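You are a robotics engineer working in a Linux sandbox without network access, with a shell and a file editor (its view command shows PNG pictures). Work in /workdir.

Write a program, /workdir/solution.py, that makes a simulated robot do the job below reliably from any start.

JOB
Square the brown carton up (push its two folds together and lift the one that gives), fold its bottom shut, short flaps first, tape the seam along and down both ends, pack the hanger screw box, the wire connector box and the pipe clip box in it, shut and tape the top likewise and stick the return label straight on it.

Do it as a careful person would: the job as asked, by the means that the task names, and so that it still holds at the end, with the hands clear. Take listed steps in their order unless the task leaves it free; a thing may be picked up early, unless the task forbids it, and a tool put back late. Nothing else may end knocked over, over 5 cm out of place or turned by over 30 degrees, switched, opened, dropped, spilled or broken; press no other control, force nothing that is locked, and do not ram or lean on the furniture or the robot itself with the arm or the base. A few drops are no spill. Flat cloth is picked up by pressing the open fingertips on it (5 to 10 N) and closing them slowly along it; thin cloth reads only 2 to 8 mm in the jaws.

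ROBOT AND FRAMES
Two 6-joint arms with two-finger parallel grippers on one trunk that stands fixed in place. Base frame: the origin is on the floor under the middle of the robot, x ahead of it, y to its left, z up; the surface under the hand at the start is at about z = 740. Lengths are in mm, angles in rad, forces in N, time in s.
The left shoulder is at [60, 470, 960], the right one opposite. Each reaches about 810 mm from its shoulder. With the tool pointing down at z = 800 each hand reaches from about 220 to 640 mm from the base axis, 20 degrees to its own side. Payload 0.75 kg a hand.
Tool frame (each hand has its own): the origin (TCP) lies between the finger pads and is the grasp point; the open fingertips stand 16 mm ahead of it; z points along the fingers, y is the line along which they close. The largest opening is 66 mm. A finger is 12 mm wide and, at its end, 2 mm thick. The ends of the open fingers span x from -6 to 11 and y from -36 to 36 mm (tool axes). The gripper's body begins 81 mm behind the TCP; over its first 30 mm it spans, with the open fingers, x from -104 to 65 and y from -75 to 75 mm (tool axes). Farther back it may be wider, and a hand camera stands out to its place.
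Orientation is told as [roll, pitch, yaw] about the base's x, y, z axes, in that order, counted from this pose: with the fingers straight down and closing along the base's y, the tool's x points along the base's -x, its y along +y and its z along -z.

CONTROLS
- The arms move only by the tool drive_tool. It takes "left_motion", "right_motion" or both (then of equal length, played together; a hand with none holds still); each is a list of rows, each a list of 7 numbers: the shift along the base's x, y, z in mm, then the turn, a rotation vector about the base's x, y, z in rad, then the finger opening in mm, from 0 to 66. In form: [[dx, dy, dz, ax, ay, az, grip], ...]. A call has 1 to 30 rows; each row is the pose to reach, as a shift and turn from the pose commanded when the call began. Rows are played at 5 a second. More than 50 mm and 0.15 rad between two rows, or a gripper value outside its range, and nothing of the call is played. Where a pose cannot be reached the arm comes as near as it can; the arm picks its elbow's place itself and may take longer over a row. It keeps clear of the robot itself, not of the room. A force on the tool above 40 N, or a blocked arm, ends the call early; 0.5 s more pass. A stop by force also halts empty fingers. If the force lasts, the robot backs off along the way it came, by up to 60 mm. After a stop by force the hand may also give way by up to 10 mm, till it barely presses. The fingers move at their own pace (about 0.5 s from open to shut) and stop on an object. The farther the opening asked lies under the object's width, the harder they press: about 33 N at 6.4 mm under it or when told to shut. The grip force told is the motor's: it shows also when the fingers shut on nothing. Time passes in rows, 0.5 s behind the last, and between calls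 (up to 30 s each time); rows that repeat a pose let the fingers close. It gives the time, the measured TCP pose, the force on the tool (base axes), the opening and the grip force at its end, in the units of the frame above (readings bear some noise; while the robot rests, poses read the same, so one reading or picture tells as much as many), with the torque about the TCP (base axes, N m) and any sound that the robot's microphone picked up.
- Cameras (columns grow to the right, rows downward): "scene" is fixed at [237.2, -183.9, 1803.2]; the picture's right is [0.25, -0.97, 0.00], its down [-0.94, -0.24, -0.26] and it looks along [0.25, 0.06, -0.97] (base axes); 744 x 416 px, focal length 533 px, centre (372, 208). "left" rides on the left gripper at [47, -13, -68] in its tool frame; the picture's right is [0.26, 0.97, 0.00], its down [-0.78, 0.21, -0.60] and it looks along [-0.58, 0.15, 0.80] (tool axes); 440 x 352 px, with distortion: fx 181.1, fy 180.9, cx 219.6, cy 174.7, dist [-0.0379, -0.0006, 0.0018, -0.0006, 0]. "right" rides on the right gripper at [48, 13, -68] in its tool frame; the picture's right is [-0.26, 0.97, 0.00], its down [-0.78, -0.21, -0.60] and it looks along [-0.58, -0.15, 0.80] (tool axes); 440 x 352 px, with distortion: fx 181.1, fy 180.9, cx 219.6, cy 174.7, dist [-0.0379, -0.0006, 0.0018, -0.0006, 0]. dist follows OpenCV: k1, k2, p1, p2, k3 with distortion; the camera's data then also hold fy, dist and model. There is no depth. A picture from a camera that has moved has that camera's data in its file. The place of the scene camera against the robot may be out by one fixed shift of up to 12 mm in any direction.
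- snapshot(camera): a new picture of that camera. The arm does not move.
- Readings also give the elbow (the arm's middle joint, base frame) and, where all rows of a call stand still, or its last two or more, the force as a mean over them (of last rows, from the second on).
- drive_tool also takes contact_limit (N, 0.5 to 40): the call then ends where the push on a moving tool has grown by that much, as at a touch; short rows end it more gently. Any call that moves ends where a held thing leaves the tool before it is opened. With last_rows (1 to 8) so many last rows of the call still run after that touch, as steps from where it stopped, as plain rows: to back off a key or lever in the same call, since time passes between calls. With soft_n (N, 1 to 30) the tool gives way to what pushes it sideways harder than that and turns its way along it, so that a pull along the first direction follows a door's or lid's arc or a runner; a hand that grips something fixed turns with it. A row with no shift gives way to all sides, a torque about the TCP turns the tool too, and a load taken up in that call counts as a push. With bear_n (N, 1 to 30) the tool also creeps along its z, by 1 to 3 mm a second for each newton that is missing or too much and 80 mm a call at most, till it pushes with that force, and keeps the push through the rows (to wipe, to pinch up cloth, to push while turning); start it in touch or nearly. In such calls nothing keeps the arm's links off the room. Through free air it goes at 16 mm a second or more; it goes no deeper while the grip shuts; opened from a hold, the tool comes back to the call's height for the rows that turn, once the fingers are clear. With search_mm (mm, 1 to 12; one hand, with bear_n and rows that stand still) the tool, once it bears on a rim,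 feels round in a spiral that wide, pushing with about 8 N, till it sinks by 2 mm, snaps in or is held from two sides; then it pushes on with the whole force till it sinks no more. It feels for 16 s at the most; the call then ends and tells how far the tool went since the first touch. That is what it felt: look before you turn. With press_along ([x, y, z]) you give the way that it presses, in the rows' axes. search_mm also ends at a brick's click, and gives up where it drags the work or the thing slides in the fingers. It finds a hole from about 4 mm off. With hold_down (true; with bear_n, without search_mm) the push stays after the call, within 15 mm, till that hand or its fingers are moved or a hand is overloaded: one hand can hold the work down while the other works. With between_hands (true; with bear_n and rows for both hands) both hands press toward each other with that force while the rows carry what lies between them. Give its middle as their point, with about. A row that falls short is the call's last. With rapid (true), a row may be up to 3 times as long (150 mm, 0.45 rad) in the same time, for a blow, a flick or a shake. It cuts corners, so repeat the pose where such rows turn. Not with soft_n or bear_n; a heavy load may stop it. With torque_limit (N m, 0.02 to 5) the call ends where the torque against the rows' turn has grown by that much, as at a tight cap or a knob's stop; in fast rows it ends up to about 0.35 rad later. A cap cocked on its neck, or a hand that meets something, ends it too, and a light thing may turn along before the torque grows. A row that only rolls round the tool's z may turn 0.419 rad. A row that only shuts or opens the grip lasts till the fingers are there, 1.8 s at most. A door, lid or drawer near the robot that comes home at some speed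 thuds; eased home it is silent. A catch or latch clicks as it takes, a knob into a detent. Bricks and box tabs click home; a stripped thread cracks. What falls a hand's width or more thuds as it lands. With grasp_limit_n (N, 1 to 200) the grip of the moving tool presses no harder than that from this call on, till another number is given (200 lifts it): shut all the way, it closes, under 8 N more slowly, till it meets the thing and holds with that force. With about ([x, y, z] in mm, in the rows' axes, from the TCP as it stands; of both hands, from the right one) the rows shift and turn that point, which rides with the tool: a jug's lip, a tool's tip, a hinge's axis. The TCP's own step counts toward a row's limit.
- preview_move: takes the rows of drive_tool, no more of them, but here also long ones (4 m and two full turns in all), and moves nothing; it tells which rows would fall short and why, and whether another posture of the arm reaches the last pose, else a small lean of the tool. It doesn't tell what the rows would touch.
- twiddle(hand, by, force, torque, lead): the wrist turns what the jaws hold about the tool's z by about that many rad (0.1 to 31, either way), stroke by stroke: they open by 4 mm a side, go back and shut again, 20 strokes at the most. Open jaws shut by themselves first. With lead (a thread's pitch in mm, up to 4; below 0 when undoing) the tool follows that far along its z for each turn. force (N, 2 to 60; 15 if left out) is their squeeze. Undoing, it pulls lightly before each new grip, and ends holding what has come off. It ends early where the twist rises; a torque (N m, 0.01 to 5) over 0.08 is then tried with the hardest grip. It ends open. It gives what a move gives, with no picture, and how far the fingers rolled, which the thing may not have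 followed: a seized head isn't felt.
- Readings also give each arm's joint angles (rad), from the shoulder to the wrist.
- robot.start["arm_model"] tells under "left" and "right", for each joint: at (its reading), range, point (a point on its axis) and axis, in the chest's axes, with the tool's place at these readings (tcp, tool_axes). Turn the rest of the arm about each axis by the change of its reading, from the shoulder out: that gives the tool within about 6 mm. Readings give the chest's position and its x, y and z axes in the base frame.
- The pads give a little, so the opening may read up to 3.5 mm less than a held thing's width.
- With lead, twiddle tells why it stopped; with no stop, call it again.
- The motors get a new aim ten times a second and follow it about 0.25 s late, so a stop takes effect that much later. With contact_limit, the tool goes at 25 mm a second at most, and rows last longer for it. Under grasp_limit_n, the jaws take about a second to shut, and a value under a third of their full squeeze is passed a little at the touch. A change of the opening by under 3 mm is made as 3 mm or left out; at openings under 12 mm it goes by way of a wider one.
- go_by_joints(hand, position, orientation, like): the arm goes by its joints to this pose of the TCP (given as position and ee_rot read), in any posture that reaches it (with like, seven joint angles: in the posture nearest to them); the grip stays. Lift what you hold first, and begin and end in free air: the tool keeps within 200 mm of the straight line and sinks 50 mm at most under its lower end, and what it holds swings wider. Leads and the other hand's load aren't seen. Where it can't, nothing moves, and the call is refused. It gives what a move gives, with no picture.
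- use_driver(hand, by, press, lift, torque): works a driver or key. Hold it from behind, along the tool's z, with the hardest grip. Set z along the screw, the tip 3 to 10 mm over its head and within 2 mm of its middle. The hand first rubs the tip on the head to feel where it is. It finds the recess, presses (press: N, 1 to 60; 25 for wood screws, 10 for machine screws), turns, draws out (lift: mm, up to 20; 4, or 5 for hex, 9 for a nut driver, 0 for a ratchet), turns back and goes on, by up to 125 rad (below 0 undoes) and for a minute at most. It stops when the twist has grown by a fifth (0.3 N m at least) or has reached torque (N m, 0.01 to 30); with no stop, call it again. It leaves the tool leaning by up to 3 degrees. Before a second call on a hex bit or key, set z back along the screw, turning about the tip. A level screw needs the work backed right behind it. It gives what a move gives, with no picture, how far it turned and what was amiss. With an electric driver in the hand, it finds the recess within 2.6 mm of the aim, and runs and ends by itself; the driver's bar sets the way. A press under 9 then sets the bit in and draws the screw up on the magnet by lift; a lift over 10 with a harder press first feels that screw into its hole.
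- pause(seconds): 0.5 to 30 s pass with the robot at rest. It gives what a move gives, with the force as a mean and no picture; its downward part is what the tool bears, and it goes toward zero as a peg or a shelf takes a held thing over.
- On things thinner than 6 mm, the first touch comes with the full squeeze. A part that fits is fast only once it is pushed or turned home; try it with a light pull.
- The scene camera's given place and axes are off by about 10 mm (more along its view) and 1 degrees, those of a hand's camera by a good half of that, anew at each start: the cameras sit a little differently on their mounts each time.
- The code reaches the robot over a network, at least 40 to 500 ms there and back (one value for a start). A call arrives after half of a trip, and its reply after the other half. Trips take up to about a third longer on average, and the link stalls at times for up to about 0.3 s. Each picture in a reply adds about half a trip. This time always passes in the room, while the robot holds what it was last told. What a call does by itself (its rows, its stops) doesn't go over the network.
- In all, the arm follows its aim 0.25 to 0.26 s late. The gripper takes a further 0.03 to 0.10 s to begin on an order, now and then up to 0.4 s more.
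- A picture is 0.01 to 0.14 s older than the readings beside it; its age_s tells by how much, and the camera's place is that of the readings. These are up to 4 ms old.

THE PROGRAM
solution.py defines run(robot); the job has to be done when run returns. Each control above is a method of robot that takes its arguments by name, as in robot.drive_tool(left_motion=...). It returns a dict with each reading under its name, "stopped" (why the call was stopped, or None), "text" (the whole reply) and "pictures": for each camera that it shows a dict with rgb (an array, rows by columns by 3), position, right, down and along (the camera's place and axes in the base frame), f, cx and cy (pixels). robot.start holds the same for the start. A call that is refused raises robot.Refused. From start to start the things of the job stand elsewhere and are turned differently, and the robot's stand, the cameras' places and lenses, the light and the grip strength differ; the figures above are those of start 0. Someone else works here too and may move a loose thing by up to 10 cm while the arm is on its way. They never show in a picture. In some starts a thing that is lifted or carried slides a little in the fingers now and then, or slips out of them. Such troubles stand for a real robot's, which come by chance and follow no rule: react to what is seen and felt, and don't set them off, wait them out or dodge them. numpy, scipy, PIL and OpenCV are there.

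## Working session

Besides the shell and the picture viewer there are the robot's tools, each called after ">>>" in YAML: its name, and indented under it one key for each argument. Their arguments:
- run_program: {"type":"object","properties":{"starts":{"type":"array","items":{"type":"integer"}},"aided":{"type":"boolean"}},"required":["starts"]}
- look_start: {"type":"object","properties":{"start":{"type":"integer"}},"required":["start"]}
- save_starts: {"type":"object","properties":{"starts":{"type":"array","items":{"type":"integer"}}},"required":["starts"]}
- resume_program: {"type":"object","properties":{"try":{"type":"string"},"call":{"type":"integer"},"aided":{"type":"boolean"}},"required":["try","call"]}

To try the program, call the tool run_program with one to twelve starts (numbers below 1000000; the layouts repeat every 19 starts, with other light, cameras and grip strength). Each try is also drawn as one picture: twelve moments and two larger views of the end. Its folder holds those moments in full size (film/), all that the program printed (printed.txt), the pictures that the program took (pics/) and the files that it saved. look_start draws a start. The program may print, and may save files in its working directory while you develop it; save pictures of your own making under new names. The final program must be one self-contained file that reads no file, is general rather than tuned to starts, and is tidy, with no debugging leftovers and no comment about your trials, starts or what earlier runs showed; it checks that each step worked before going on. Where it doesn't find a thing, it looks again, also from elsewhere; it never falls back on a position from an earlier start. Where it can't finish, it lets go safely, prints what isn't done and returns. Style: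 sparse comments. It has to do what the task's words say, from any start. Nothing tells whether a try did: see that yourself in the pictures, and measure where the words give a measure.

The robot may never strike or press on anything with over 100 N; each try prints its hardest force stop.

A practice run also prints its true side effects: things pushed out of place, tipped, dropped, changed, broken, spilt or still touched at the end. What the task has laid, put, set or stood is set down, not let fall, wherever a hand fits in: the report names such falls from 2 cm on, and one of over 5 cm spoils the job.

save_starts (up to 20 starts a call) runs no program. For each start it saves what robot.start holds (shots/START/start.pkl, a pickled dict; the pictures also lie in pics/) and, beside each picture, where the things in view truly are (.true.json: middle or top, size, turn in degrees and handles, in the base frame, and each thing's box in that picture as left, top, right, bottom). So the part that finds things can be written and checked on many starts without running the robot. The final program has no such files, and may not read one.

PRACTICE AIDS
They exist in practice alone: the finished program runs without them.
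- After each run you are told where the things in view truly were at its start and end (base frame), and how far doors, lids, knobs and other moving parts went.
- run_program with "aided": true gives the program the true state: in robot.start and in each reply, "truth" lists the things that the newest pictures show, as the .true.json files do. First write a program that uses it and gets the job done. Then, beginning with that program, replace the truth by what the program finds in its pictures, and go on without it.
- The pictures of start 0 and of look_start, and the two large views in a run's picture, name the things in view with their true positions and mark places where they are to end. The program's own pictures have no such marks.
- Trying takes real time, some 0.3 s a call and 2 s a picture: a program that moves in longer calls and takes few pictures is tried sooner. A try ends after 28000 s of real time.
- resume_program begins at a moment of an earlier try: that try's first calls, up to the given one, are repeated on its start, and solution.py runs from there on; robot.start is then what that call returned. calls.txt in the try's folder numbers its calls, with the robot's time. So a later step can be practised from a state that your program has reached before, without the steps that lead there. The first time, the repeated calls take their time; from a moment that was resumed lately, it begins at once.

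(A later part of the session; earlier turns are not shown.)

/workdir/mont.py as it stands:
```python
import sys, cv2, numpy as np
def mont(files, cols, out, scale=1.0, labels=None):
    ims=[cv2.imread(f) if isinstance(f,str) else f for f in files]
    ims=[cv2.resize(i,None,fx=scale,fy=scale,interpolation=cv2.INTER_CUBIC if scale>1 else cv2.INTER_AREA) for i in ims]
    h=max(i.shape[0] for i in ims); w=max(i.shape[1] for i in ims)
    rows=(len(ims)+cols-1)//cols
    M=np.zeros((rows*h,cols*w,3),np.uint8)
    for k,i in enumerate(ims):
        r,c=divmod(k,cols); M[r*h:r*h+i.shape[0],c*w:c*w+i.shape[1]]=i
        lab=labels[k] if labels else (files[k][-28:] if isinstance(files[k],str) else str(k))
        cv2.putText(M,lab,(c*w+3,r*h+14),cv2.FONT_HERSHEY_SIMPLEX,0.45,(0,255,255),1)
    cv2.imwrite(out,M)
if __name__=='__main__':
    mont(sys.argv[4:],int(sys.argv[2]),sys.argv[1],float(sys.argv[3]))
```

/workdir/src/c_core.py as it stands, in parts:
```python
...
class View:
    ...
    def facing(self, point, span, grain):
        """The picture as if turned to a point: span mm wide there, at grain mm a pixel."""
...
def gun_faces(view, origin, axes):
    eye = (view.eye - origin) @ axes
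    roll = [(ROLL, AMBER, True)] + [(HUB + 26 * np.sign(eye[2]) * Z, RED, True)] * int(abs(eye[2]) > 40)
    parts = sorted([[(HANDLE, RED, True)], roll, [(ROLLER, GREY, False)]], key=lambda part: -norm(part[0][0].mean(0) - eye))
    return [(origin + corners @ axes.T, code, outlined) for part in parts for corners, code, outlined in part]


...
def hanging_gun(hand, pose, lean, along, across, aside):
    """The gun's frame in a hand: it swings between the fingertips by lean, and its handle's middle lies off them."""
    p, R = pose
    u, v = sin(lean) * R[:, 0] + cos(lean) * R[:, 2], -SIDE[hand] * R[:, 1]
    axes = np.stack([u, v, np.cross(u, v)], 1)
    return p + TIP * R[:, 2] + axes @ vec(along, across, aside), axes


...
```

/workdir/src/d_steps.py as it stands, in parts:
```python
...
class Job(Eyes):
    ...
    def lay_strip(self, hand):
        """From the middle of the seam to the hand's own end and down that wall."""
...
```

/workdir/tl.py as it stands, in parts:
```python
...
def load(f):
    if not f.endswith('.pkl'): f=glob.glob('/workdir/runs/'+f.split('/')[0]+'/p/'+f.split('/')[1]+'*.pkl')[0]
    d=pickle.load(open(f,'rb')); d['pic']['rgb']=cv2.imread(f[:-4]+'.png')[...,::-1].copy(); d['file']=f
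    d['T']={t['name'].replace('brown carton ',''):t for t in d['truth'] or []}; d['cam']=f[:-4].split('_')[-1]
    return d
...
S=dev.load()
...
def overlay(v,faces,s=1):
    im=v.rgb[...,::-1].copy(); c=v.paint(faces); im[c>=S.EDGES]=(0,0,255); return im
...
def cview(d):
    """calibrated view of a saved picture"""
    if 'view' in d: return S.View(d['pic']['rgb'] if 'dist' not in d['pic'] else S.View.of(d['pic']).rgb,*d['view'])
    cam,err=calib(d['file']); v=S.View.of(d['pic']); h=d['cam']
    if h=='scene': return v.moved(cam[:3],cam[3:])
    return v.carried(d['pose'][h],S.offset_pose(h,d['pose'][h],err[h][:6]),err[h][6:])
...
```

```bash
cd /workdir && echo 91 > resume.txt && cat > cfg.py <<'E'
exec(open('/workdir/aided.py').read())
def main(s):
    s.watch=1
    s.lay_strip('right')
E
head -c 600 runs/135_start91/calls.txt; ls runs/135_start91/st_* | head -30
```

```text
1 3.5 s drive_tool
2 3.7 s snapshot
3 3.9 s snapshot
4 4.1 s snapshot
5 7.5 s drive_tool
6 7.6 s snapshot
7 7.8 s snapshot
8 10.2 s drive_tool
9 10.3 s snapshot
10 10.6 s snapshot
11 13.3 s drive_tool
12 13.4 s snapshot
13 13.7 s snapshot
14 16.2 s drive_tool
15 16.3 s snapshot
16 16.6 s snapshot
17 22.1 s drive_tool
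18 22.3 s snapshot
19 22.5 s snapshot
20 27.1 s drive_tool
21 33.1 s snapshot
22 35.5 s drive_tool
23 35.6 s snapshot
24 37.9 s drive_tool
25 40.0 s snapshot
26 41.0 s snapshot
27 49.4 s drive_tool
28 49.5 s snapshot
29 51.6 s drive_tool
30 56.0 s drive_tool
31 56.1 s snapshot
32 runs/135_start91/st_0_0.0_346_344.pkl
runs/135_start91/st_1053_1891.4_290_255.pkl
runs/135_start91/st_1062_1913.4_288_254.pkl
runs/135_start91/st_1071_1932.6_289_254.pkl
runs/135_start91/st_1080_1951.7_289_254.pkl
runs/135_start91/st_1085_1967.3_290_258.pkl
runs/135_start91/st_158_289.2_291_260.pkl
runs/135_start91/st_184_327.3_291_260.pkl
runs/135_start91/st_235_413.0_387_258.pkl
runs/135_start91/st_248_436.7_389_439.pkl
runs/135_start91/st_269_473.3_399_426.pkl
runs/135_start91/st_291_507.4_307_249.pkl
runs/135_start91/st_319_558.5_412_381.pkl
runs/135_start91/st_339_591.1_289_275.pkl
runs/135_start91/st_354_618.9_289_259.pkl
runs/135_start91/st_360_628.5_286_253.pkl
runs/135_start91/st_381_677.4_291_261.pkl
runs/135_start91/st_403_718.3_286_257.pkl
runs/135_start91/st_442_791.5_289_259.pkl
runs/135_start91/st_464_830.5_290_259.pkl
runs/135_start91/st_485_866.7_290_259.pkl
runs/135_start91/st_512_908.5_291_430.pkl
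runs/135_start91/st_556_986.6_402_258.pkl
runs/135_start91/st_569_1010.8_402_381.pkl
runs/135_start91/st_593_1053.1_410_357.pkl
runs/135_start91/st_615_1087.8_305_255.pkl
runs/135_start91/st_645_1142.0_465_399.pkl
runs/135_start91/st_665_1176.2_288_271.pkl
runs/135_start91/st_680_1203.8_289_259.pkl
runs/135_start91/st_702_1241.7_408_252.pkl
```

>>> resume_program:
  try: "135_start91"
  call: 569
  aided: true

```text
start 91: the program ran to its end; ended at 1059 s after 45 calls; force stops 0; side effects: rt carton back top is still touched; rt carton front top is still touched; rt gun is still touched; picture: runs/136_start91/film.png
truly, at the start (base frame, mm): brown carton middle [418.0, -254.0, 742.0], turned -66.0 degrees; hanger screw box middle [344.0, 67.0, 760.0], turned -82.0 degrees; brown carton inside top [377.0, -272.0, 828.0], turned -66.0 degrees; wire connector box middle [493.0, 138.0, 760.0], turned 22.0 degrees; pipe clip box middle [452.0, -35.0, 758.0], turned -3.0 degrees; return label middle [641.0, -62.0, 815.0], turned -112.0 degrees; brown carton left bottom flap middle [322.0, -259.0, 749.0], turned to 0.0 degrees (shut 90.0, open 0.0); brown carton left wall middle [404.0, -222.0, 749.0], turned to 2.0 degrees (shut 90.0, open 0.0); brown carton front bottom flap middle [333.0, -292.0, 742.0], turned to 0.0 degrees (shut 90.0, open 0.0); brown carton left top flap middle [486.0, -185.0, 749.0], turned to 0.0 degrees (shut 90.0, open 0.0); brown carton front top flap middle [504.0, -215.0, 742.0], turned to 0.0 degrees (shut 90.0, open 0.0); brown carton back bottom flap middle [402.0, -447.0, 752.0], turned to 0.0 degrees (shut 90.0, open 0.0); brown carton back wall middle [488.0, -409.0, 752.0], turned to 178.0 degrees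 (shut 90.0, open 0.0); label feeder middle [665.0, -71.0, 777.0], turned -112.0 degrees; brown carton back top flap middle [573.0, -370.0, 752.0], turned to 0.0 degrees (shut 90.0, open 0.0)
truly, at the end (base frame, mm): brown carton middle [487.0, -4.0, 792.0], turned -92.0 degrees; hanger screw box middle [404.0, -45.0, 807.0], turned -92.0 degrees; brown carton inside top [400.0, -1.0, 748.0], turned -92.0 degrees; wire connector box middle [400.0, -77.0, 767.0], turned -91.0 degrees; pipe clip box middle [404.0, 6.0, 764.0], turned -91.0 degrees; return label middle [641.0, -62.0, 815.0], turned -112.0 degrees; brown carton left top flap middle [404.0, 75.0, 833.0], turned to 98.0 degrees (shut 90.0, open 0.0); brown carton front top flap middle [444.0, -3.0, 843.0], turned to 90.3 degrees (shut 90.0, open 0.0); brown carton left wall middle [404.0, 118.0, 792.0], turned to 88.1 degrees (shut 90.0, open 0.0); brown carton back top flap middle [356.0, -5.0, 843.0], turned to 90.3 degrees (shut 90.0, open 0.0); brown carton left bottom flap middle [404.0, 75.0, 745.0], turned to 89.7 degrees (shut 90.0, open 0.0); brown carton back wall middle [313.0, -4.0, 792.0], turned to 91.9 degrees (shut 90.0, open 0.0); red tape gun middle [362.0, -243.0, 1077.0], turned 73.0 degrees; brown carton front bottom flap middle [444.0, -3.0, 742.0], turned to 90.0 degrees (shut 90.0, open 0.0); brown carton right top flap middle [396.0, -83.0, 839.0], turned to 90.0 degrees (shut 90.0, open 0.0); brown carton right wall middle [396.0, -126.0, 792.0], turned to 88.1 degrees (shut 90.0, open 0.0)
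truly, parts that move: brown carton left bottom flap turns from 90 (shut) to 0 (open) degrees: 0 at the start, -0.1 to 162.7 on the way, 89.7 at the end; brown carton left wall turns from 90 (shut) to 0 (open) degrees: 2 at the start, 2 to 135 on the way, 88.1 at the end; brown carton front bottom flap turns from 90 (shut) to 0 (open) degrees: 0 at the start, -1.5 to 90.4 on the way, 90 at the end; brown carton left top flap turns from 90 (shut) to 0 (open) degrees: 0 at the start, -0.2 to 162.1 on the way, 98 at the end; brown carton front top flap turns from 90 (shut) to 0 (open) degrees: 0 at the start, -32.8 to 90.3 on the way, 90.3 at the end; brown carton back bottom flap turns from 90 (shut) to 0 (open) degrees: 0 at the start, -1.6 to 90.4 on the way, 90 at the end; brown carton back wall turns from 90 (shut) to 0 (open) degrees: 178 at the start, 45 to 178 on the way, 91.9 at the end; brown carton back top flap turns from 90 (shut) to 0 (open) degrees: 0 at the start, -2.2 to 90.5 on the way, 90.3 at the end
```

```bash
cd /workdir && grep -v '^#' runs/136_start91/log.txt | cut -c1-200; ls runs/136_start91/p | grep png | tr '\n' ' '
```

```text
   ((-12, 150, 18), []) est (-3,-1,131) true (8,-2,136) slope 21 carton (-0,-2,0) g22 holder (69,1,56) (3,-2,13) F (0,-0,2)
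   held share 0.64 [30.   9.7  2.  -3.6]
   ((-12, 100, 18), []) est (-13,1,102) true (-2,-1,100) slope 21 carton (-0,-2,0) g22 holder (69,1,56) (3,-1,12) F (1,0,2)
   held share 0.65 [30.   7.8  5.5 -5.6]
off [-8.4  1.5 19. ] [123.6 -25.5 219.3]
   ((-12, 60, 18), []) est (-18,2,72) true (-9,1,68) slope 19 carton (-0,-2,0) g22 holder (69,1,56) (3,-2,11) F (1,1,4)
   ((-12, 50, 18), ['rip']) est (-19,3,67) true (-12,3,67) slope 18 carton (-0,-2,0) g22 holder (69,1,56) (3,-2,12) F (2,1,4)
   ((-12, 27, 18), ['rip']) est (-22,2,51) true (-19,4,67) slope 12 carton (-0,-2,0) g22 holder (69,1,56) (2,-1,12) F (1,2,6)
   ((20, 27, 18), ['rip']) est (12,1,44) true (11,6,67) slope 11 carton (-0,-2,0) g23 holder (69,1,56) (3,-1,13) F (4,6,-5)
   ((52, 27, 18), ['rip']) est (41,0,44) true (41,5,67) slope 11 carton (-1,-2,0) g23 holder (69,1,56) (3,-2,12) F (4,6,-5)
   ((84, 23, 16), ['rip']) est (73,2,44) true (73,5,67) slope 9 carton (-1,-2,0) g23 holder (69,1,56) (3,-2,12) F (2,0,4)
   ((114, 23, 14), ['rip']) est (104,-1,44) true (105,2,66) slope 7 carton (-1,-2,0) g23 holder (69,1,56) (3,-1,11) F (3,-0,4)
   ((152, 23, 9), []) est (144,-4,31) true (161,15,5) slope 16 carton (-1,-2,0) g23 holder (69,1,56) (4,-2,12) F (2,-4,1)
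   ((141, 22, 4), []) est (133,-4,30) true (145,13,4) slope 10 carton (-3,-0,0) g23 holder (60,7,56) (7,-7,29) F (1,-5,2)
   ((0,), []) est (129,11,28) true (142,29,2) slope 11 carton (-3,-0,0) g23 holder (60,7,57) (7,-7,29) F (-6,2,-2)
   ((46,), []) est (128,8,39) true (142,25,14) slope 12 carton (-3,-0,0) g23 holder (59,7,57) (6,-6,30) F (-6,4,-16)
   ((28,), []) est (128,6,34) true (142,22,8) slope 12 carton (-3,-0,0) g23 holder (59,8,57) (5,-6,29) F (-7,4,0)
   ((10,), []) est (129,1,8) true (141,18,-17) slope 12 carton (-3,-0,0) g23 holder (59,8,56) (5,-3,29) F (-5,-3,3)
   ((0,), []) est (128,6,6) true (142,23,-19) slope 12 carton (-3,-0,0) g23 holder (59,8,56) (5,-4,29) F (-9,0,0)
   ((46,), []) est (127,7,40) true (142,23,14) slope 13 carton (-3,-0,0) g23 holder (59,8,56) (4,-3,30) F (-9,5,-17)
   ((28,), []) est (127,6,34) true (142,23,9) slope 12 carton (-3,-0,0) g23 holder (59,9,56) (4,-4,30) F (-10,5,0)
   ((10,), []) est (128,3,10) true (143,19,-18) slope 13 carton (-3,-0,0) g23 holder (58,9,56) (3,-3,30) F (-12,-2,3)
   ((119, 34, 60), ['snap, rip, snap']) est (115,-32,29) true (146,-17,25) slope 69 carton (-3,-0,0) g23 holder (58,9,56) (2,-3,30) F (-8,-6,-10)
   ((245, 140, 70), []) est (226,-36,140) true (256,-22,140) slope 77 carton (-3,-0,0) g23 holder (58,9,56) (1,-2,30) F (-2,-4,-12)
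== end @call 614 pics 113 clock 1058 real 129 cpu 3
0571_scene.png 0572_scene.png 0574_scene.png 0575_scene.png 0577_scene.png 0579_scene.png 0581_scene.png 0583_scene.png 0585_scene.png 0587_scene.png 0589_scene.png 0591_scene.png 0594_scene.png 0596_scene.png 0598_scene.png 0600_scene.png 0602_scene.png 0604_scene.png 0606_scene.png 0608_scene.png 0610_scene.png 0612_scene.png 0614_scene.png 
```

```bash
cd /workdir && cat > /tmp/t.py <<'E'
from tl import *
out=[]
for a in ['0589','0591','0594','0596']:
    d=load('136_start91/'+a); v=cview(d); pose=d['pose']['right']; o,A=S.hanging_gun('right',pose,*d['held'])
    w=v.facing(o+120*A[:,0],520,.8); out.append(overlay(w,S.gun_faces(w,o,A)))
    print(d['T']['red tape gun'])
mont(out,2,'v/a.png',1)
E
PYTHONPATH=.:$PYTHONPATH python3 /tmp/t.py
```

```text
{'name': 'red tape gun', 'centre': [390.0, -236.0, 923.0], 'size': [307.0, 125.0, 58.0], 'yaw': 86.0, 'tilt': 90, 'foot_top_z': [843.0, 1004.0], 'handles': [[383.0, -331.0, 917.0]]}
{'name': 'red tape gun', 'centre': [392.0, -280.0, 881.0], 'size': [307.0, 125.0, 58.0], 'yaw': 83.0, 'tilt': 92, 'foot_top_z': [779.0, 984.0], 'handles': [[379.0, -374.0, 890.0]]}
{'name': 'red tape gun', 'centre': [391.0, -274.0, 869.0], 'size': [307.0, 125.0, 58.0], 'yaw': 83.0, 'tilt': 92, 'foot_top_z': [778.0, 960.0], 'handles': [[378.0, -368.0, 869.0]]}
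{'name': 'red tape gun', 'centre': [402.0, -269.0, 868.0], 'size': [307.0, 125.0, 58.0], 'yaw': 81.0, 'tilt': 91, 'foot_top_z': [776.0, 960.0], 'handles': [[386.0, -363.0, 869.0]]}
```

View /workdir/v/a.png

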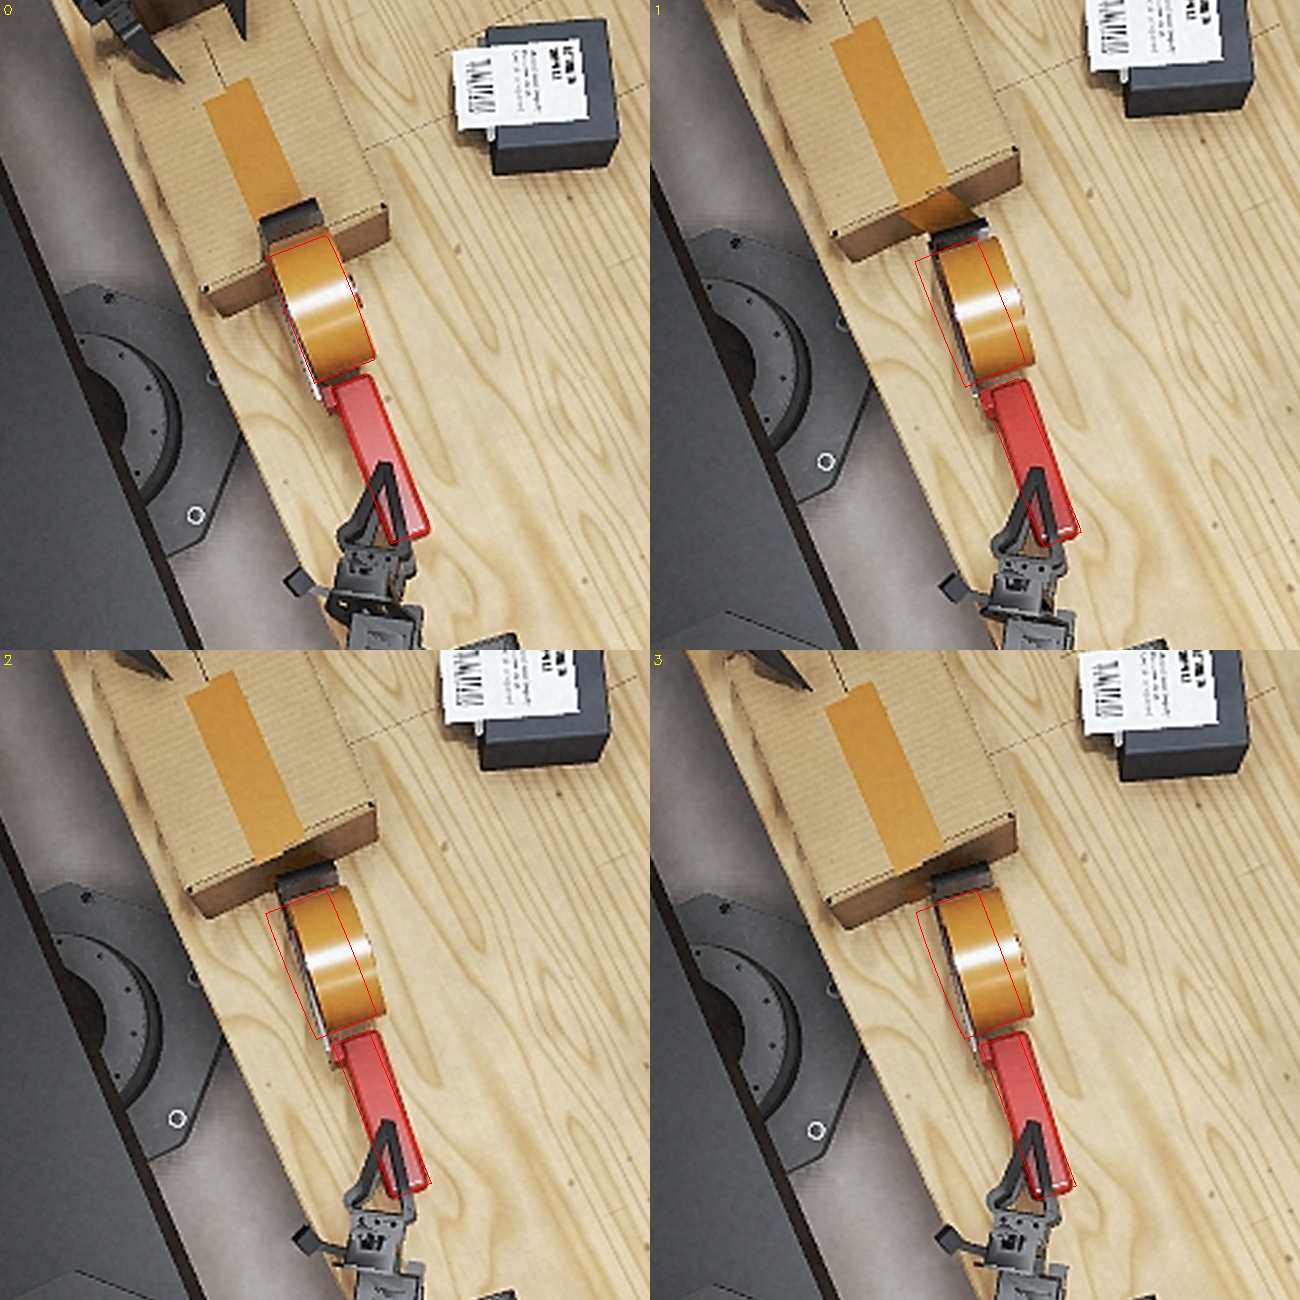

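```bash
cd /workdir && sed -n '/^== 3/,$p' runs/135_start93/log.txt | cut -c1-170 | sed -n '18,125p'; ls runs/135_start93/p | grep png | awk -F_ '$1>600' | tr '\n' ' '
```

```text
#617 L(388,180,814) lag(-1,10,11) F(8,-4,-8) g0 R(389,-182,809) lag(-0,-9,10) F(4,2,-5) g0
#618 L(388,199,970) lag(-1,1,4) F(0,-2,-6) g0 R(389,-201,966) lag(-1,-3,-2) F(1,0,-6) g0
#619 L(294,468,1095) lag(-5,1,-7) F(4,-1,-1) g0 R(264,-570,1095) lag(2,-7,-3) F(3,-2,2) g0
  standing (396,-0,793) 87 moved (-0,-2) err ? l0 r0 f0 b0 []
== 4 open its top @call 622 pics 124 clock 1124 real 1596 cpu 76
  standing (395,-1,793) 87 moved (-1,-0) err ? l0 r0 f0 b*-0 []
excess 251.3 (390,0,793) 90
#624 R(308,2,982) lag(10,1,4) F(-4,-8,-2) g66
#625 R(310,5,952) lag(-1,3,4) F(-1,1,4) g66
#626 R(310,7,921) lag(-2,3,4) F(0,0,3) g66
#627 R(310,7,920) lag(-0,2,5) F(-3,-6,3) g2
#628 R(311,9,919) lag(-2,0,5) F(0,-2,10) g2 bear8
#629 L(451,62,954) lag(4,-1,11) F(-10,7,-1) g0
#630 L(455,61,935) lag(2,-1,5) F(2,-1,4) g0
#631 L(456,60,905) lag(3,-0,4) F(2,-0,3) g0
#632 L(468,60,901) lag(7,-1,10) F(-12,9,-1) g0
#633 L(480,57,901) lag(13,4,10) F(-13,8,1) g0
#634 L(492,55,899) lag(19,11,8) F(-15,7,2) g0
#635 L(504,53,897) lag(24,19,4) F(-17,6,6) g0
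#636 L(512,52,894) lag(28,26,1) F(-17,6,8) g0
#637 L(518,53,891) lag(32,32,-2) F(-16,3,9) g0
#639 L(511,118,989) lag(2,-1,26) F(0,-2,-6) g0
#640 R(309,7,908) lag(8,1,12) F(-3,-6,1) g66
#641 R(308,7,971) lag(11,0,28) F(1,2,-5) g66
#642 L(292,469,1087) lag(-0,0,2) F(5,0,2) g0 R(255,-571,1082) lag(-3,5,13) F(6,-2,3) g66
  standing (406,1,793) 87 moved (11,2) err ? l0 r0 f0 b*-19 []
== 5 pack the wire connector box @call 644 pics 126 clock 1166 real 1661 cpu 79
  standing (405,1,793) 87 moved (-1,-0) err ? l0 r0 f0 b-19 []
excess 177.7 (390,0,793) 90
#646 L(481,315,843) lag(-1,1,0) F(2,0,3) g66
   share 0.67 [519.4 315.5   0.4]
#648 L(490,315,797) lag(7,-0,5) F(-9,3,3) g66
#649 L(498,317,801) lag(7,-2,7) F(-8,3,3) g66
#650 L(500,316,801) lag(4,-3,8) F(1,0,1) g66
#651 L(503,315,777) lag(1,-1,4) F(2,0,4) g66 cont18
#652 L(499,315,774) lag(-0,-2,3) F(1,1,3) g66
#653 L(497,316,774) lag(1,-2,4) F(0,1,5) g51
#654 L(491,318,838) lag(7,-5,19) F(1,0,-7) g51
#655 L(497,315,1001) lag(2,-2,22) F(2,-0,-7) g51
  standing (406,1,793) 87 moved (0,-0) err (4,4,1) l0/-0 r0 f0/-2 b-19/-18 [88.1]
#657 L(410,7,981) lag(2,-1,13) F(-14,16,-8) g51
#658 L(426,-7,899) lag(1,-1,6) F(2,-2,3) g51
   at [ -6.9  21.1 106.1] [ -5.5  18.  100. ]
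#659 L(416,1,830) lag(1,-7,22) F(12,-15,-3) g51
   at [ 0.9 10.4 37.4] [-5.5 11.  53.8]
#660 L(405,-35,842) lag(3,-4,12) F(-12,16,-1) g51
   at [-36.1   1.6  49.2] [-33.    4.   38.8]
#661 L(411,-39,808) lag(1,2,-2) F(-1,0,8) g51
   at [-39.2   7.3  14.8] [-33.    4.    0.8]
#662 L(412,-50,802) lag(-1,13,-25) F(-2,2,20) g51
   set down 20.4
Trouble: the wire connector box does not go down.

#663 L(383,3,883) lag(1,-16,49) F(12,-16,-4) g51
#664 R(270,-567,1086) lag(-1,0,-0) F(1,0,-0) g66
#665 R(261,-570,1088) lag(-1,-1,3) F(-1,0,-4) g66
#667 L(455,225,883) lag(5,-17,41) F(13,-6,-4) g51
#668 L(465,215,840) lag(-5,-6,-46) F(0,-0,-1) g51 !!stopped in row 6 (left hand): the force on the tool passed its limit a
#669 L(465,207,827) lag(-3,5,-16) F(0,-2,9) g51
#670 L(468,195,810) lag(-7,17,-54) F(-1,1,3) g51 !!stopped in row 8 (left hand): the force on the tool passed its limit a
#671 L(467,193,811) lag(1,2,-1) F(-3,0,4) g66
#672 L(465,197,859) lag(3,-2,11) F(0,0,-6) g66
#673 L(468,195,918) lag(-0,-0,12) F(0,-0,-6) g66
#674 L(298,468,1095) lag(-7,2,-5) F(7,-0,4) g66
  standing (454,177,793) 86 moved (48,176) err (2,9,2) l0/40 r0 f0/-1 b-19 [88.1]
excess 162077.8 (390,0,793) 90
base {'left': (0, True), 'right': (0, True)}
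#677 L(462,350,860) lag(5,0,4) F(2,1,4) g60 R(438,0,852) lag(-0,11,8) F(-5,-5,5) g60
#678 L(461,345,828) lag(4,-1,4) F(-2,1,4) g60 R(439,4,823) lag(4,6,9) F(-7,-7,5) g60
#679 L(462,344,828) lag(6,-1,7) F(-7,0,2) g60 R(444,9,830) lag(3,6,9) F(-8,-7,4) g60
#680 L(465,324,827) lag(2,-1,8) F(6,2,-1) g60 R(445,30,831) lag(3,4,8) F(-7,-8,4) g60
#681 L(466,315,823) lag(1,8,12) F(7,9,-4) g60 R(465,38,827) lag(-17,-3,13) F(-10,-18,5) g60 bear10
#682 L(466,316,823) lag(0,7,12) F(9,10,-4) g60 R(470,38,824) lag(-23,-3,16) F(-11,-20,5) g59 bear10
span 251.1 [array([125.9,   4.1,  -8.9]), array([-124.2,   26.5,   -7.4])]
#683 L(404,146,820) lag(-26,-8,20) F(7,20,-8) g60 R(409,-135,825) lag(-30,-3,17) F(8,-14,-9) g59 bear10
#684 L(401,140,820) lag(-22,-8,23) F(2,20,-8) g60 R(408,-140,830) lag(-29,-3,13) F(8,-12,-9) g59 bear8
  standing (449,3,793) 90 moved (59,3) err (3,5,0) l0/40 r0/4 f0/-1 b-19 [88.1]
#686 L(399,139,825) lag(-20,-7,18) F(9,10,-9) g60 R(401,-141,832) lag(-22,-2,11) F(7,-10,-9) g59 bear3
#687 L(397,168,834) lag(2,21,10) F(9,-5,-8) g60 R(407,-166,839) lag(-6,-25,4) F(8,3,-8) g60
#688 L(396,188,990) lag(-1,-1,4) F(0,-1,-6) g60 R(406,-187,997) lag(2,-3,-3) F(2,1,-7) g60
#689 L(293,467,1098) lag(-3,2,-10) F(4,-0,-0) g60 R(264,-569,1098) lag(-2,-4,-2) F(2,-2,-2) g60
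SLIDE from (454,177,793) 86 to (390,0,793) 90
  standing (447,-0,793) 85 moved (-2,-4) err ? l0 r0 f0 b-19 []
#693 L(495,210,841) lag(1,-0,4) F(2,-1,4) g66
   share 0.20 [294.  185.4  10.9]
#695 L(494,211,921) lag(3,-2,23) F(0,-1,-5) g66
#696 L(290,469,1087) lag(1,0,2) F(6,1,4) g66
   share 0.67 [400.1 332.  176.9]
   share 0.64 [462.1  10.2  85.3]
   share 0.52 [595.  314.2  55.6]
The wire connector box has slipped into the carton.
#698 L(290,469,1086) lag(0,1,4) F(4,0,3) g66
== 6 pack the pipe clip box @call 698 pics 134 clock 1277 real 1819 cpu 95
  standing (446,-1,793) 85 moved (-0,-1) err ? l0 r0 f0 b-19 []
excess 22435.0 (390,0,793) 90
base {'left': (0, False), 'right': (0, False)}
#700 L(457,172,850) lag(7,2,9) F(-7,4,4) g60 R(426,-177,852) lag(1,11,8) F(-6,-3,4) g60
#701 L(457,170,822) lag(4,-3,5) F(-7,3,5) g60 R(427,-173,821) lag(5,3,7) F(-6,-1,5) g60
#702 L(461,167,823) lag(5,-3,9) F(-2,0,1) g60 R(432,-170,827) lag(5,2,6) F(-5,-2,4) g60
#703 L(460,148,826) lag(3,-3,6) F(-8,2,4) g60 R(435,-151,828) lag(4,3,4) F(-6,-3,6) g60
#704 L(463,139,825) lag(0,6,7) F(-9,10,5) g59 R(440,-141,826) lag(-1,-7,7) F(-13,-14,9) g61 bear10
#705 L(464,139,825) lag(-0,6,7) F(-10,10,6) g59 R(440,-141,826) lag(-1,-7,7) F(-12,-15,10) g61 bear10
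span 249.4 [array([125.8,   5.2,  -1.9]), array([-123.6,    5.4,   -1. ])]
#706 L(402,142,822) lag(-22,-2,12) F(8,15,-10) g60 R(409,-142,824) lag(-30,1,11) F(8,-13,-9) g59 bear10
#707 L(401,142,822) lag(-22,-2,11) F(8,13,-9) g60 R(409,-142,824) lag(-30,2,9) F(6,-13,-7) g59 bear8
  standing (403,3,793) 92 moved (13,3) err (3,6,1) l0/40 r0/4 f0/-1 b-19 [88.1]
#709 L(391,139,822) lag(-21,-2,11) F(9,13,-9) g60 R(393,-145,824) lag(-30,2,9) F(8,-13,-7) g59 bear8
  standing (391,-0,793) 90 moved (-12,-3) err (4,6,0) l0/40 r0/4 f0/-1 b-19 [88.1]
0601_right.png 0603_scene.png 0615_scene.png 0622_scene.png 0623_scene.png 0644_scene.png 0645_scene.png 0647_left.png 0656_scene.png 0676_scene.png 0685_scene.png 0692_scene.png 0694_left.png 0697_scene.png 0699_scene.png 0708_scene.png 0710_scene.png 0717_scene.png 0719_left.png 0728_scene.png 0749_scene.png 0754_scene.png 0759_scene.png 0764_scene.png 0769_scene.png 
```

```bash
cd /workdir && for r in 88 89 90 92 94 95 97 98 99 93; do echo -n "$r: "; grep 'set down' runs/135_start$r/log.txt | tr '\n' ' '; echo; done; python3 - <<'E'
from tl import *
d=load('135_start93/0656'); print(d['T'].get('wire connector box')); print(d['pose']['left'])
out=[]
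for a in ['0647','0656','0676','0697']:
    d=load('135_start93/'+a); v=cview(d)
    if d['cam']=='scene': v=v.facing(S.vec(450,150,850),700,1.3)
    out.append(v.rgb[...,::-1])
mont(out,2,'v/a.png',1)
E
```

```text
88:    set down 1.6    set down -0.8    set down 0.4 
89:    set down 2.1    set down 1.0    set down 1.7 
90:    set down 0.0    set down -1.9    set down -1.0 
92:    set down 1.0    set down 0.6    set down 1.7 
94:    set down -0.1    set down 2.7    set down 1.6 
95:    set down 1.2    set down -0.0    set down -1.1 
97:    set down 0.4    set down -1.6    set down -2.3 
98:    set down 0.9    set down 1.1    set down 0.6 
99:    set down 0.9    set down 0.3    set down -0.4 
93:    set down 20.4    set down 29.8 
{'name': 'wire connector box', 'centre': [515.0, 312.0, 988.0], 'size': [85.0, 52.0, 40.0], 'yaw': -179.0, 'tilt': 2, 'foot_top_z': [966.0, 1010.0]}
(array([ 496.6,  315.4, 1001.4]), array([[-1. , -0. ,  0.2],
       [-0. ,  1. ,  0. ],
       [-0.2,  0. , -1. ]]))
```

View /workdir/v/a.png

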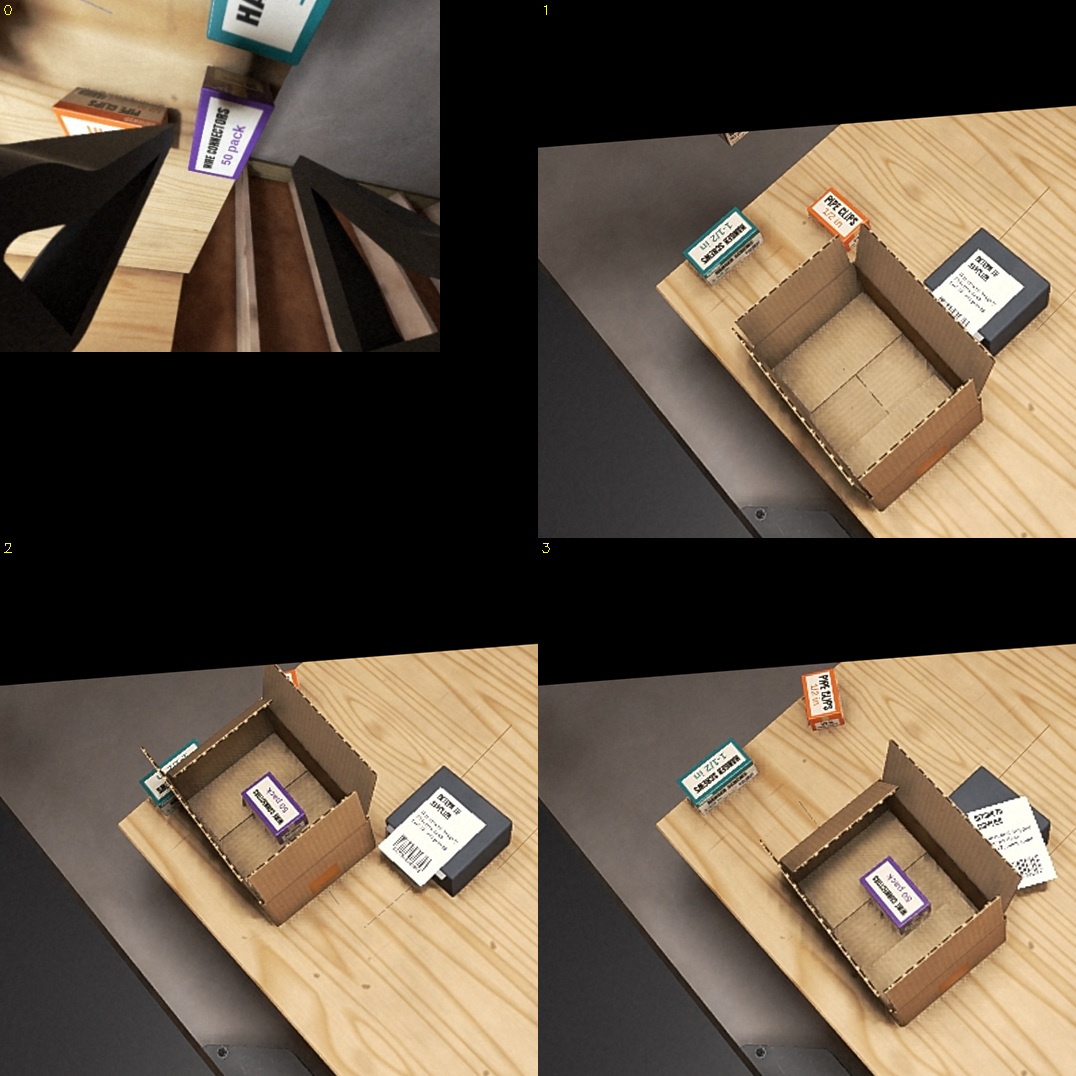

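```bash
cd /workdir && sed -n '/^== 9/,$p' runs/135_start91/log.txt | cut -c1-170 | sed -n '1,150p' | grep -v "^#9[2-5]"; ls runs/135_start91/p | grep png | awk -F_ '$1>918' | tr '\n' ' '
```

```text
== 9 stick the label on @call 918 pics 166 clock 1627 real 2550 cpu 106
  standing (400,12,793) 90 moved (-1,0) err ? l96 r95 f90 b89 []
   share 0.78 [642.4 -59.6 -22.2]
left -15 -90 [ 380. -190.    0.] 90
base {'left': (0, False), 'right': (0, True)}
span 249.9 [array([123.7,  10.7,  -0.2]), array([-126.1,   17.8,   -6.5])]
  standing (418,-196,793) 87 moved (38,-6) err (2,1,2) l96/98 r95/90 f90/90 b89/90 [88.1]
  standing (403,-196,793) 85 moved (-16,0) err (2,0,1) l96/98 r95/90 f90/90 b89/90 [88.1]
SLIDE from (400,12,793) 90 to (380,-190,793) 90
  standing (412,-188,793) 82 moved (9,8) err ? l96 r95 f90 b89 [88.1]
base {'left': (0, False), 'right': (0, True)}
span 251.6 [array([126.4,  27.1,  -0.2]), array([-124.8,   14.2,   -3.5])]
  standing (437,-195,793) 82 moved (57,-5) err (2,0,0) l96/98 r95/90 f90/90 b89/90 [88.1]
  standing (428,-185,793) 82 moved (-9,11) err (1,1,1) l96/98 r95/90 f90/90 b89/90 [88.0]
SLIDE from (412,-188,793) 82 to (380,-190,793) 90
  standing (434,-182,793) 75 moved (6,3) err ? l96 r95 f90 b89 [88.0]
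base {'left': (0, False), 'right': (0, True)}
#962 L(473,-9,845) lag(10,-1,17) F(-14,9,4) g60 R(389,-354,862) lag(-7,19,-4) F(1,-1,4) g60
#963 L(474,-13,817) lag(4,-5,10) F(-13,9,6) g60 R(390,-346,831) lag(1,3,2) F(-0,-2,4) g60
#964 L(477,-18,824) lag(4,-4,13) F(-12,9,4) g60 R(389,-343,830) lag(3,2,3) F(-3,0,4) g60
#965 L(472,-38,825) lag(4,-4,12) F(-14,10,6) g60 R(393,-323,830) lag(4,2,2) F(-6,-1,4) g60
#966 L(491,-45,825) lag(-16,3,12) F(-16,23,9) g60 R(412,-313,828) lag(-14,-8,5) F(-10,-15,5) g60 bear15.0
#967 L(496,-44,825) lag(-21,2,12) F(-14,24,8) g60 R(415,-312,827) lag(-18,-10,6) F(-11,-17,4) g60 bear15.0 {'left hand out of reach, approached as far as the arm can': 'r
span 251.1 [array([133.9,  26. ,  -1.9]), array([-117. ,   15.7,   -4.8])]
#968 L(487,-33,828) lag(-116,-17,6) F(-11,9,5) g60 R(408,-306,831) lag(-40,-26,8) F(4,-2,-2) g60 bear15.0 !!stopped in row 7 (left hand): the arm was blocked (hand on som
#969 L(475,-28,823) lag(-105,-23,11) F(-10,6,5) g60 R(400,-305,831) lag(-31,-25,8) F(-3,-0,1) g60 bear15.0 !!stopped in row 10 (left hand): the arm was blocked (hand on s
#970 L(470,-26,822) lag(-101,-25,13) F(-4,3,2) g60 R(397,-306,831) lag(-28,-24,8) F(-4,-1,0) g60 bear15.0 !!stopped in row 10 (left hand): the arm was blocked (hand on so
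#971 L(494,-43,822) lag(-24,-6,-3) F(-10,20,8) g60 R(407,-321,828) lag(-10,-8,-0) F(-7,-8,4) g60 bear12.0
  standing (468,-193,793) 76 moved (88,-3) err (2,1,0) l96/98 r95/90 f90/90 b89/90 [88.0]
#973 L(483,-34,819) lag(-129,-8,-1) F(-6,5,3) g60 R(394,-314,822) lag(-57,-15,7) F(-6,1,4) g60 bear12.0 !!stopped in row 12 (left hand): the arm was blocked (hand on some
  standing (463,-189,793) 78 moved (-5,4) err (2,0,0) l96/98 r95/90 f90/90 b89/90 [88.0]
#975 L(488,-35,819) lag(-5,1,-1) F(-9,13,5) g60 R(400,-314,823) lag(-6,0,-1) F(-6,-5,4) g60 bear4.5
#976 L(485,3,809) lag(3,12,10) F(9,-9,-10) g60 R(403,-354,825) lag(-2,-10,-3) F(-7,1,4) g60
#977 L(486,22,972) lag(-2,2,-3) F(8,-7,-6) g60 R(404,-376,977) lag(1,-3,2) F(1,1,-5) g60
#978 L(296,467,1112) lag(-10,-1,-26) F(8,-0,4) g60 R(266,-571,1086) lag(-1,-9,14) F(2,-1,-2) g60
SLIDE from (434,-182,793) 75 to (380,-190,793) 90
  standing (467,-188,793) 75 moved (4,0) err ? l96 r95 f90 b89 [88.0]
== take @call 981 pics 177 clock 1763 real 2779 cpu 119
#982 L(633,219,1077) lag(4,5,10) F(-10,6,-1) g30
#983 L(558,-8,825) lag(6,-4,9) F(2,-2,2) g30
#984 L(559,-8,812) lag(6,-6,14) F(-8,8,6) g30
#985 L(562,-11,818) lag(5,-6,17) F(-7,8,5) g30
#986 L(563,-11,818) lag(4,-6,18) F(-7,7,3) g30
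   share 0.79 [642.1 -60.  -21.6]
#988 L(592,-40,825) lag(5,-2,13) F(-11,10,6) g30
#989 L(594,-37,825) lag(4,-1,8) F(-0,0,3) g30
#990 L(595,-37,824) lag(3,-2,9) F(1,-2,2) g0
#991 L(561,-21,929) lag(-1,-3,28) F(10,-8,-7) g0
== lay @call 991 pics 178 clock 1785 real 2802 cpu 119
  standing (467,-188,793) 75 moved (-0,1) err (2,2,-1) l96/98 r95/90 f90/90 b89/90 [88.0]
#993 L(509,1,940) lag(-2,-3,14) F(7,-7,3) g0
#994 L(400,-100,943) lag(2,1,12) F(-3,3,3) g0
  standing (467,-189,793) 76 moved (0,-1) err (2,0,1) l96/98 r95/90 f90/90 b89/90 [88.0]
#996 L(399,-101,928) lag(1,-1,10) F(5,-3,2) g0
   label share 1.01 [ 0.6  0.4 -1. ]
#998 L(399,-101,892) lag(3,-1,14) F(-16,16,3) g0
#999 L(406,-94,882) lag(1,-1,9) F(-10,9,4) g0
#1000 L(403,-92,871) lag(5,-0,0) F(3,-3,2) g0 {'left hand out of reach, approached as far as the arm can': 'row 3 (row 3: joint 2 at its end (1 is at the shoulder); short
#1001 R(412,-231,948) lag(0,7,-4) F(1,0,4) g40
#1002 R(417,-195,904) lag(6,5,7) F(-6,-4,2) g40
#1003 R(424,-190,875) lag(5,4,6) F(-6,-4,3) g40
#1004 R(430,-188,862) lag(0,1,18) F(-1,-3,10) g40 bear8
#1005 R(430,-188,862) lag(1,0,-0) F(-2,-2,10) g40 bear8
#1006 L(404,-91,868) lag(-1,-1,3) F(-11,10,3) g14
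#1007 L(425,-54,863) lag(-1,-1,21) F(19,-16,-8) g14
#1008 L(443,-7,968) lag(-6,1,16) F(20,-13,-4) g14
#1009 R(426,-190,932) lag(6,-1,19) F(1,2,-7) g40
#1010 L(295,465,1091) lag(-8,1,-6) F(8,1,3) g14 R(259,-567,1084) lag(1,-9,12) F(7,-3,3) g40
  standing (467,-189,793) 75 moved (0,-1) err ? l96 r95 f90 b89 [88.0]
   share 0.08 [ 435.3 -250.8   78.8]
Trouble: the label is not on the carton.

#1015 L(293,472,1086) lag(0,-0,0) F(2,1,0) g14 R(264,-563,1086) lag(-1,-1,-1) F(-3,2,-2) g40
#1016 L(291,470,1089) lag(-1,-0,1) F(5,-0,2) g14 R(262,-568,1089) lag(-2,-2,2) F(-3,0,-6) g40
  standing (466,-189,793) 75 moved (-1,-0) err ? l96 r95 f90 b89 [88.0]
   share 0.08 [ 435.9 -250.8   78.8]
   share 0.51 [222.3 432.2 -40. ]
#1022 L(291,470,1088) lag(-1,0,2) F(3,0,4) g14 R(262,-570,1088) lag(-1,-1,3) F(3,-1,3) g40
left 0 -90 [ 450. -180.    0.] 80
base {'left': (0, False), 'right': (0, True)}
#1023 L(506,-18,842) lag(8,2,20) F(-17,11,5) g60 R(424,-356,857) lag(-9,15,-1) F(1,-0,4) g60
#1024 L(507,-19,843) lag(2,-6,-16) F(1,0,2) g60 R(424,-355,849) lag(-0,5,-17) F(1,-1,4) g60 {'left hand out of reach, approached as far as the arm can': 'row 1 (row 1: jo
#1025 L(507,-19,840) lag(2,-6,-13) F(4,-2,2) g60 R(421,-351,831) lag(2,1,2) F(-3,-0,3) g60 {'left hand out of reach, approached as far as the arm can': 'row 1 (row 1: joi
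#1026 L(507,-19,840) lag(2,-6,-13) F(-0,1,4) g60 R(423,-351,830) lag(1,0,2) F(-2,-1,3) g60 {'left hand out of reach, approached as far as the arm can': 'row 1 (row 1: joi
#1027 L(502,-27,837) lag(0,-11,3) F(-4,3,3) g60 R(424,-336,829) lag(4,4,0) F(-2,-0,1) g60 {'left hand out of reach, approached as far as the arm can': 'row 3 (row 3: join
#1028 L(497,-33,836) lag(4,6,1) F(-17,12,5) g60 R(428,-325,831) lag(-4,-11,-1) F(-4,-1,2) g60 bear15.0 {'left hand out of reach, approached as far as the arm can': 'row 2
#1029 L(496,-36,836) lag(1,3,0) F(-12,8,4) g60 R(429,-322,831) lag(-1,-3,0) F(-4,-3,2) g60 bear15.0 {'left hand out of reach, approached as far as the arm can': 'row 1 (r
#1030 L(493,-41,836) lag(3,4,-0) F(-9,7,3) g60 R(431,-316,831) lag(-2,-6,-1) F(-6,-2,2) g60 bear15.0 {'left hand out of reach, approached as far as the arm can': 'row 1 (
#1031 L(492,-43,836) lag(1,2,0) F(-10,9,5) g60 R(434,-315,832) lag(-3,-1,-0) F(-6,-5,4) g60 bear15.0 {'left hand out of reach, approached as far as the arm can': 'row 1 (
span 249.3 [array([132.2, -11.8,   9.1]), array([-116.6,    1.2,    0.1])]
#1032 L(477,-26,826) lag(-13,-17,8) F(19,-2,-9) g59 R(426,-301,832) lag(-11,-16,7) F(-4,-10,-6) g60 bear15.0
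#1033 L(492,-36,830) lag(-31,-24,-1) F(-12,26,6) g60 R(428,-309,832) lag(-15,-24,2) F(-4,-12,-2) g60 bear12.0
  standing (481,-180,793) 76 moved (31,-0) err (3,1,-1) l96/98 r95/90 f90/90 b89/90 [88.0]
#1035 L(486,-33,826) lag(-65,-24,3) F(-8,6,2) g60 R(416,-308,829) lag(-25,-26,5) F(-5,0,2) g60 bear12.0 !!stopped in row 8 (left hand): the arm was blocked (hand on somet
  standing (478,-179,793) 78 moved (-3,2) err (2,2,0) l96/98 r95/90 f90/90 b89/90 [88.0]
#1037 L(486,-29,822) lag(-33,-4,4) F(16,1,-4) g59 R(410,-305,824) lag(-17,-6,6) F(5,-13,-9) g60 bear12.0
#1038 L(486,-29,822) lag(-32,-5,4) F(16,-2,-5) g59 R(409,-304,824) lag(-16,-6,5) F(4,-10,-8) g60 bear4.5
#1039 L(487,-4,814) lag(7,25,13) F(14,-10,-11) g60 R(413,-329,831) lag(-12,-25,-2) F(4,1,-3) g60
#1040 L(495,15,970) lag(-6,1,4) F(0,-1,-7) g60 R(406,-348,984) lag(6,-5,1) F(0,1,-7) g60
#1041 L(297,468,1114) lag(-10,-2,-29) F(6,0,5) g60 R(260,-569,1087) lag(5,-12,12) F(2,0,-3) g60
SLIDE from (466,-189,793) 75 to (450,-180,793) 80
  standing (478,-176,793) 75 moved (0,3) err ? l96 r95 f90 b89 [88.0]
base {'left': (0, False), 'right': (0, False)}
#1045 L(518,-4,851) lag(8,0,12) F(-9,6,4) g60 R(431,-347,855) lag(-8,19,-1) F(1,-2,3) g60 {'left hand out of reach, approached as far as the arm can': 'row 23 (row 23: jo
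Trouble: an arm was stopped on its way.

#1046 L(528,17,996) lag(-5,3,18) F(-0,-0,-5) g60 R(427,-366,1002) lag(1,-7,6) F(0,1,-6) g60
#1047 L(296,466,1099) lag(-8,0,-14) F(7,-0,4) g60 R(263,-566,1088) lag(4,-19,12) F(4,-1,1) g60
  standing (478,-176,793) 75 moved (0,0) err ? l96 r95 f90 b89 [88.0]
   share -0.04 [ 446.1 -237.3   75.8]
   share 0.50 [222.4 422.5 -56.8]
#1053 L(292,469,1086) lag(-2,1,4) F(6,-0,2) g60 R(261,-571,1087) lag(-1,1,4) F(5,-4,4) g60
left 15 90 [ 470. -170.    0.] 80
== take @call 1053 pics 192 clock 1891 real 2973 cpu 135
#1054 L(152,497,969) lag(11,0,-8) F(-0,2,6) g29 {'left hand out of reach, approached as far as the arm can': "row 29 (row 29: the arm would meet the robot's body; short b
Trouble: an arm was stopped on its way.

#1055 L(138,511,1012) lag(-1,2,4) F(2,-0,-6) g29 R(260,-570,1086) lag(0,-0,0) F(3,-1,1) g60
#1056 L(288,468,1083) lag(-2,-1,5) F(-2,-0,-4) g29 R(260,-570,1088) lag(0,-0,2) F(2,-1,-2) g60
0919_scene.png 0920_scene.png 0930_scene.png 0932_scene.png 0940_scene.png 0951_scene.png 0953_scene.png 0961_scene.png 0972_scene.png 0974_scene.png 0981_scene.png 0987_scene.png 0992_scene.png 0995_scene.png 0997_scene.png 1013_scene.png 1014_scene.png 1019_scene.png 1020_scene.png 1021_scene.png 1034_scene.png 1036_scene.png 1044_scene.png 1050_scene.png 1051_scene.png 1052_scene.png 1059_scene.png 1060_scene.png 1061_scene.png 1068_scene.png 1069_scene.png 1070_scene.png 1077_scene.png 1078_scene.png 1079_scene.png 
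```

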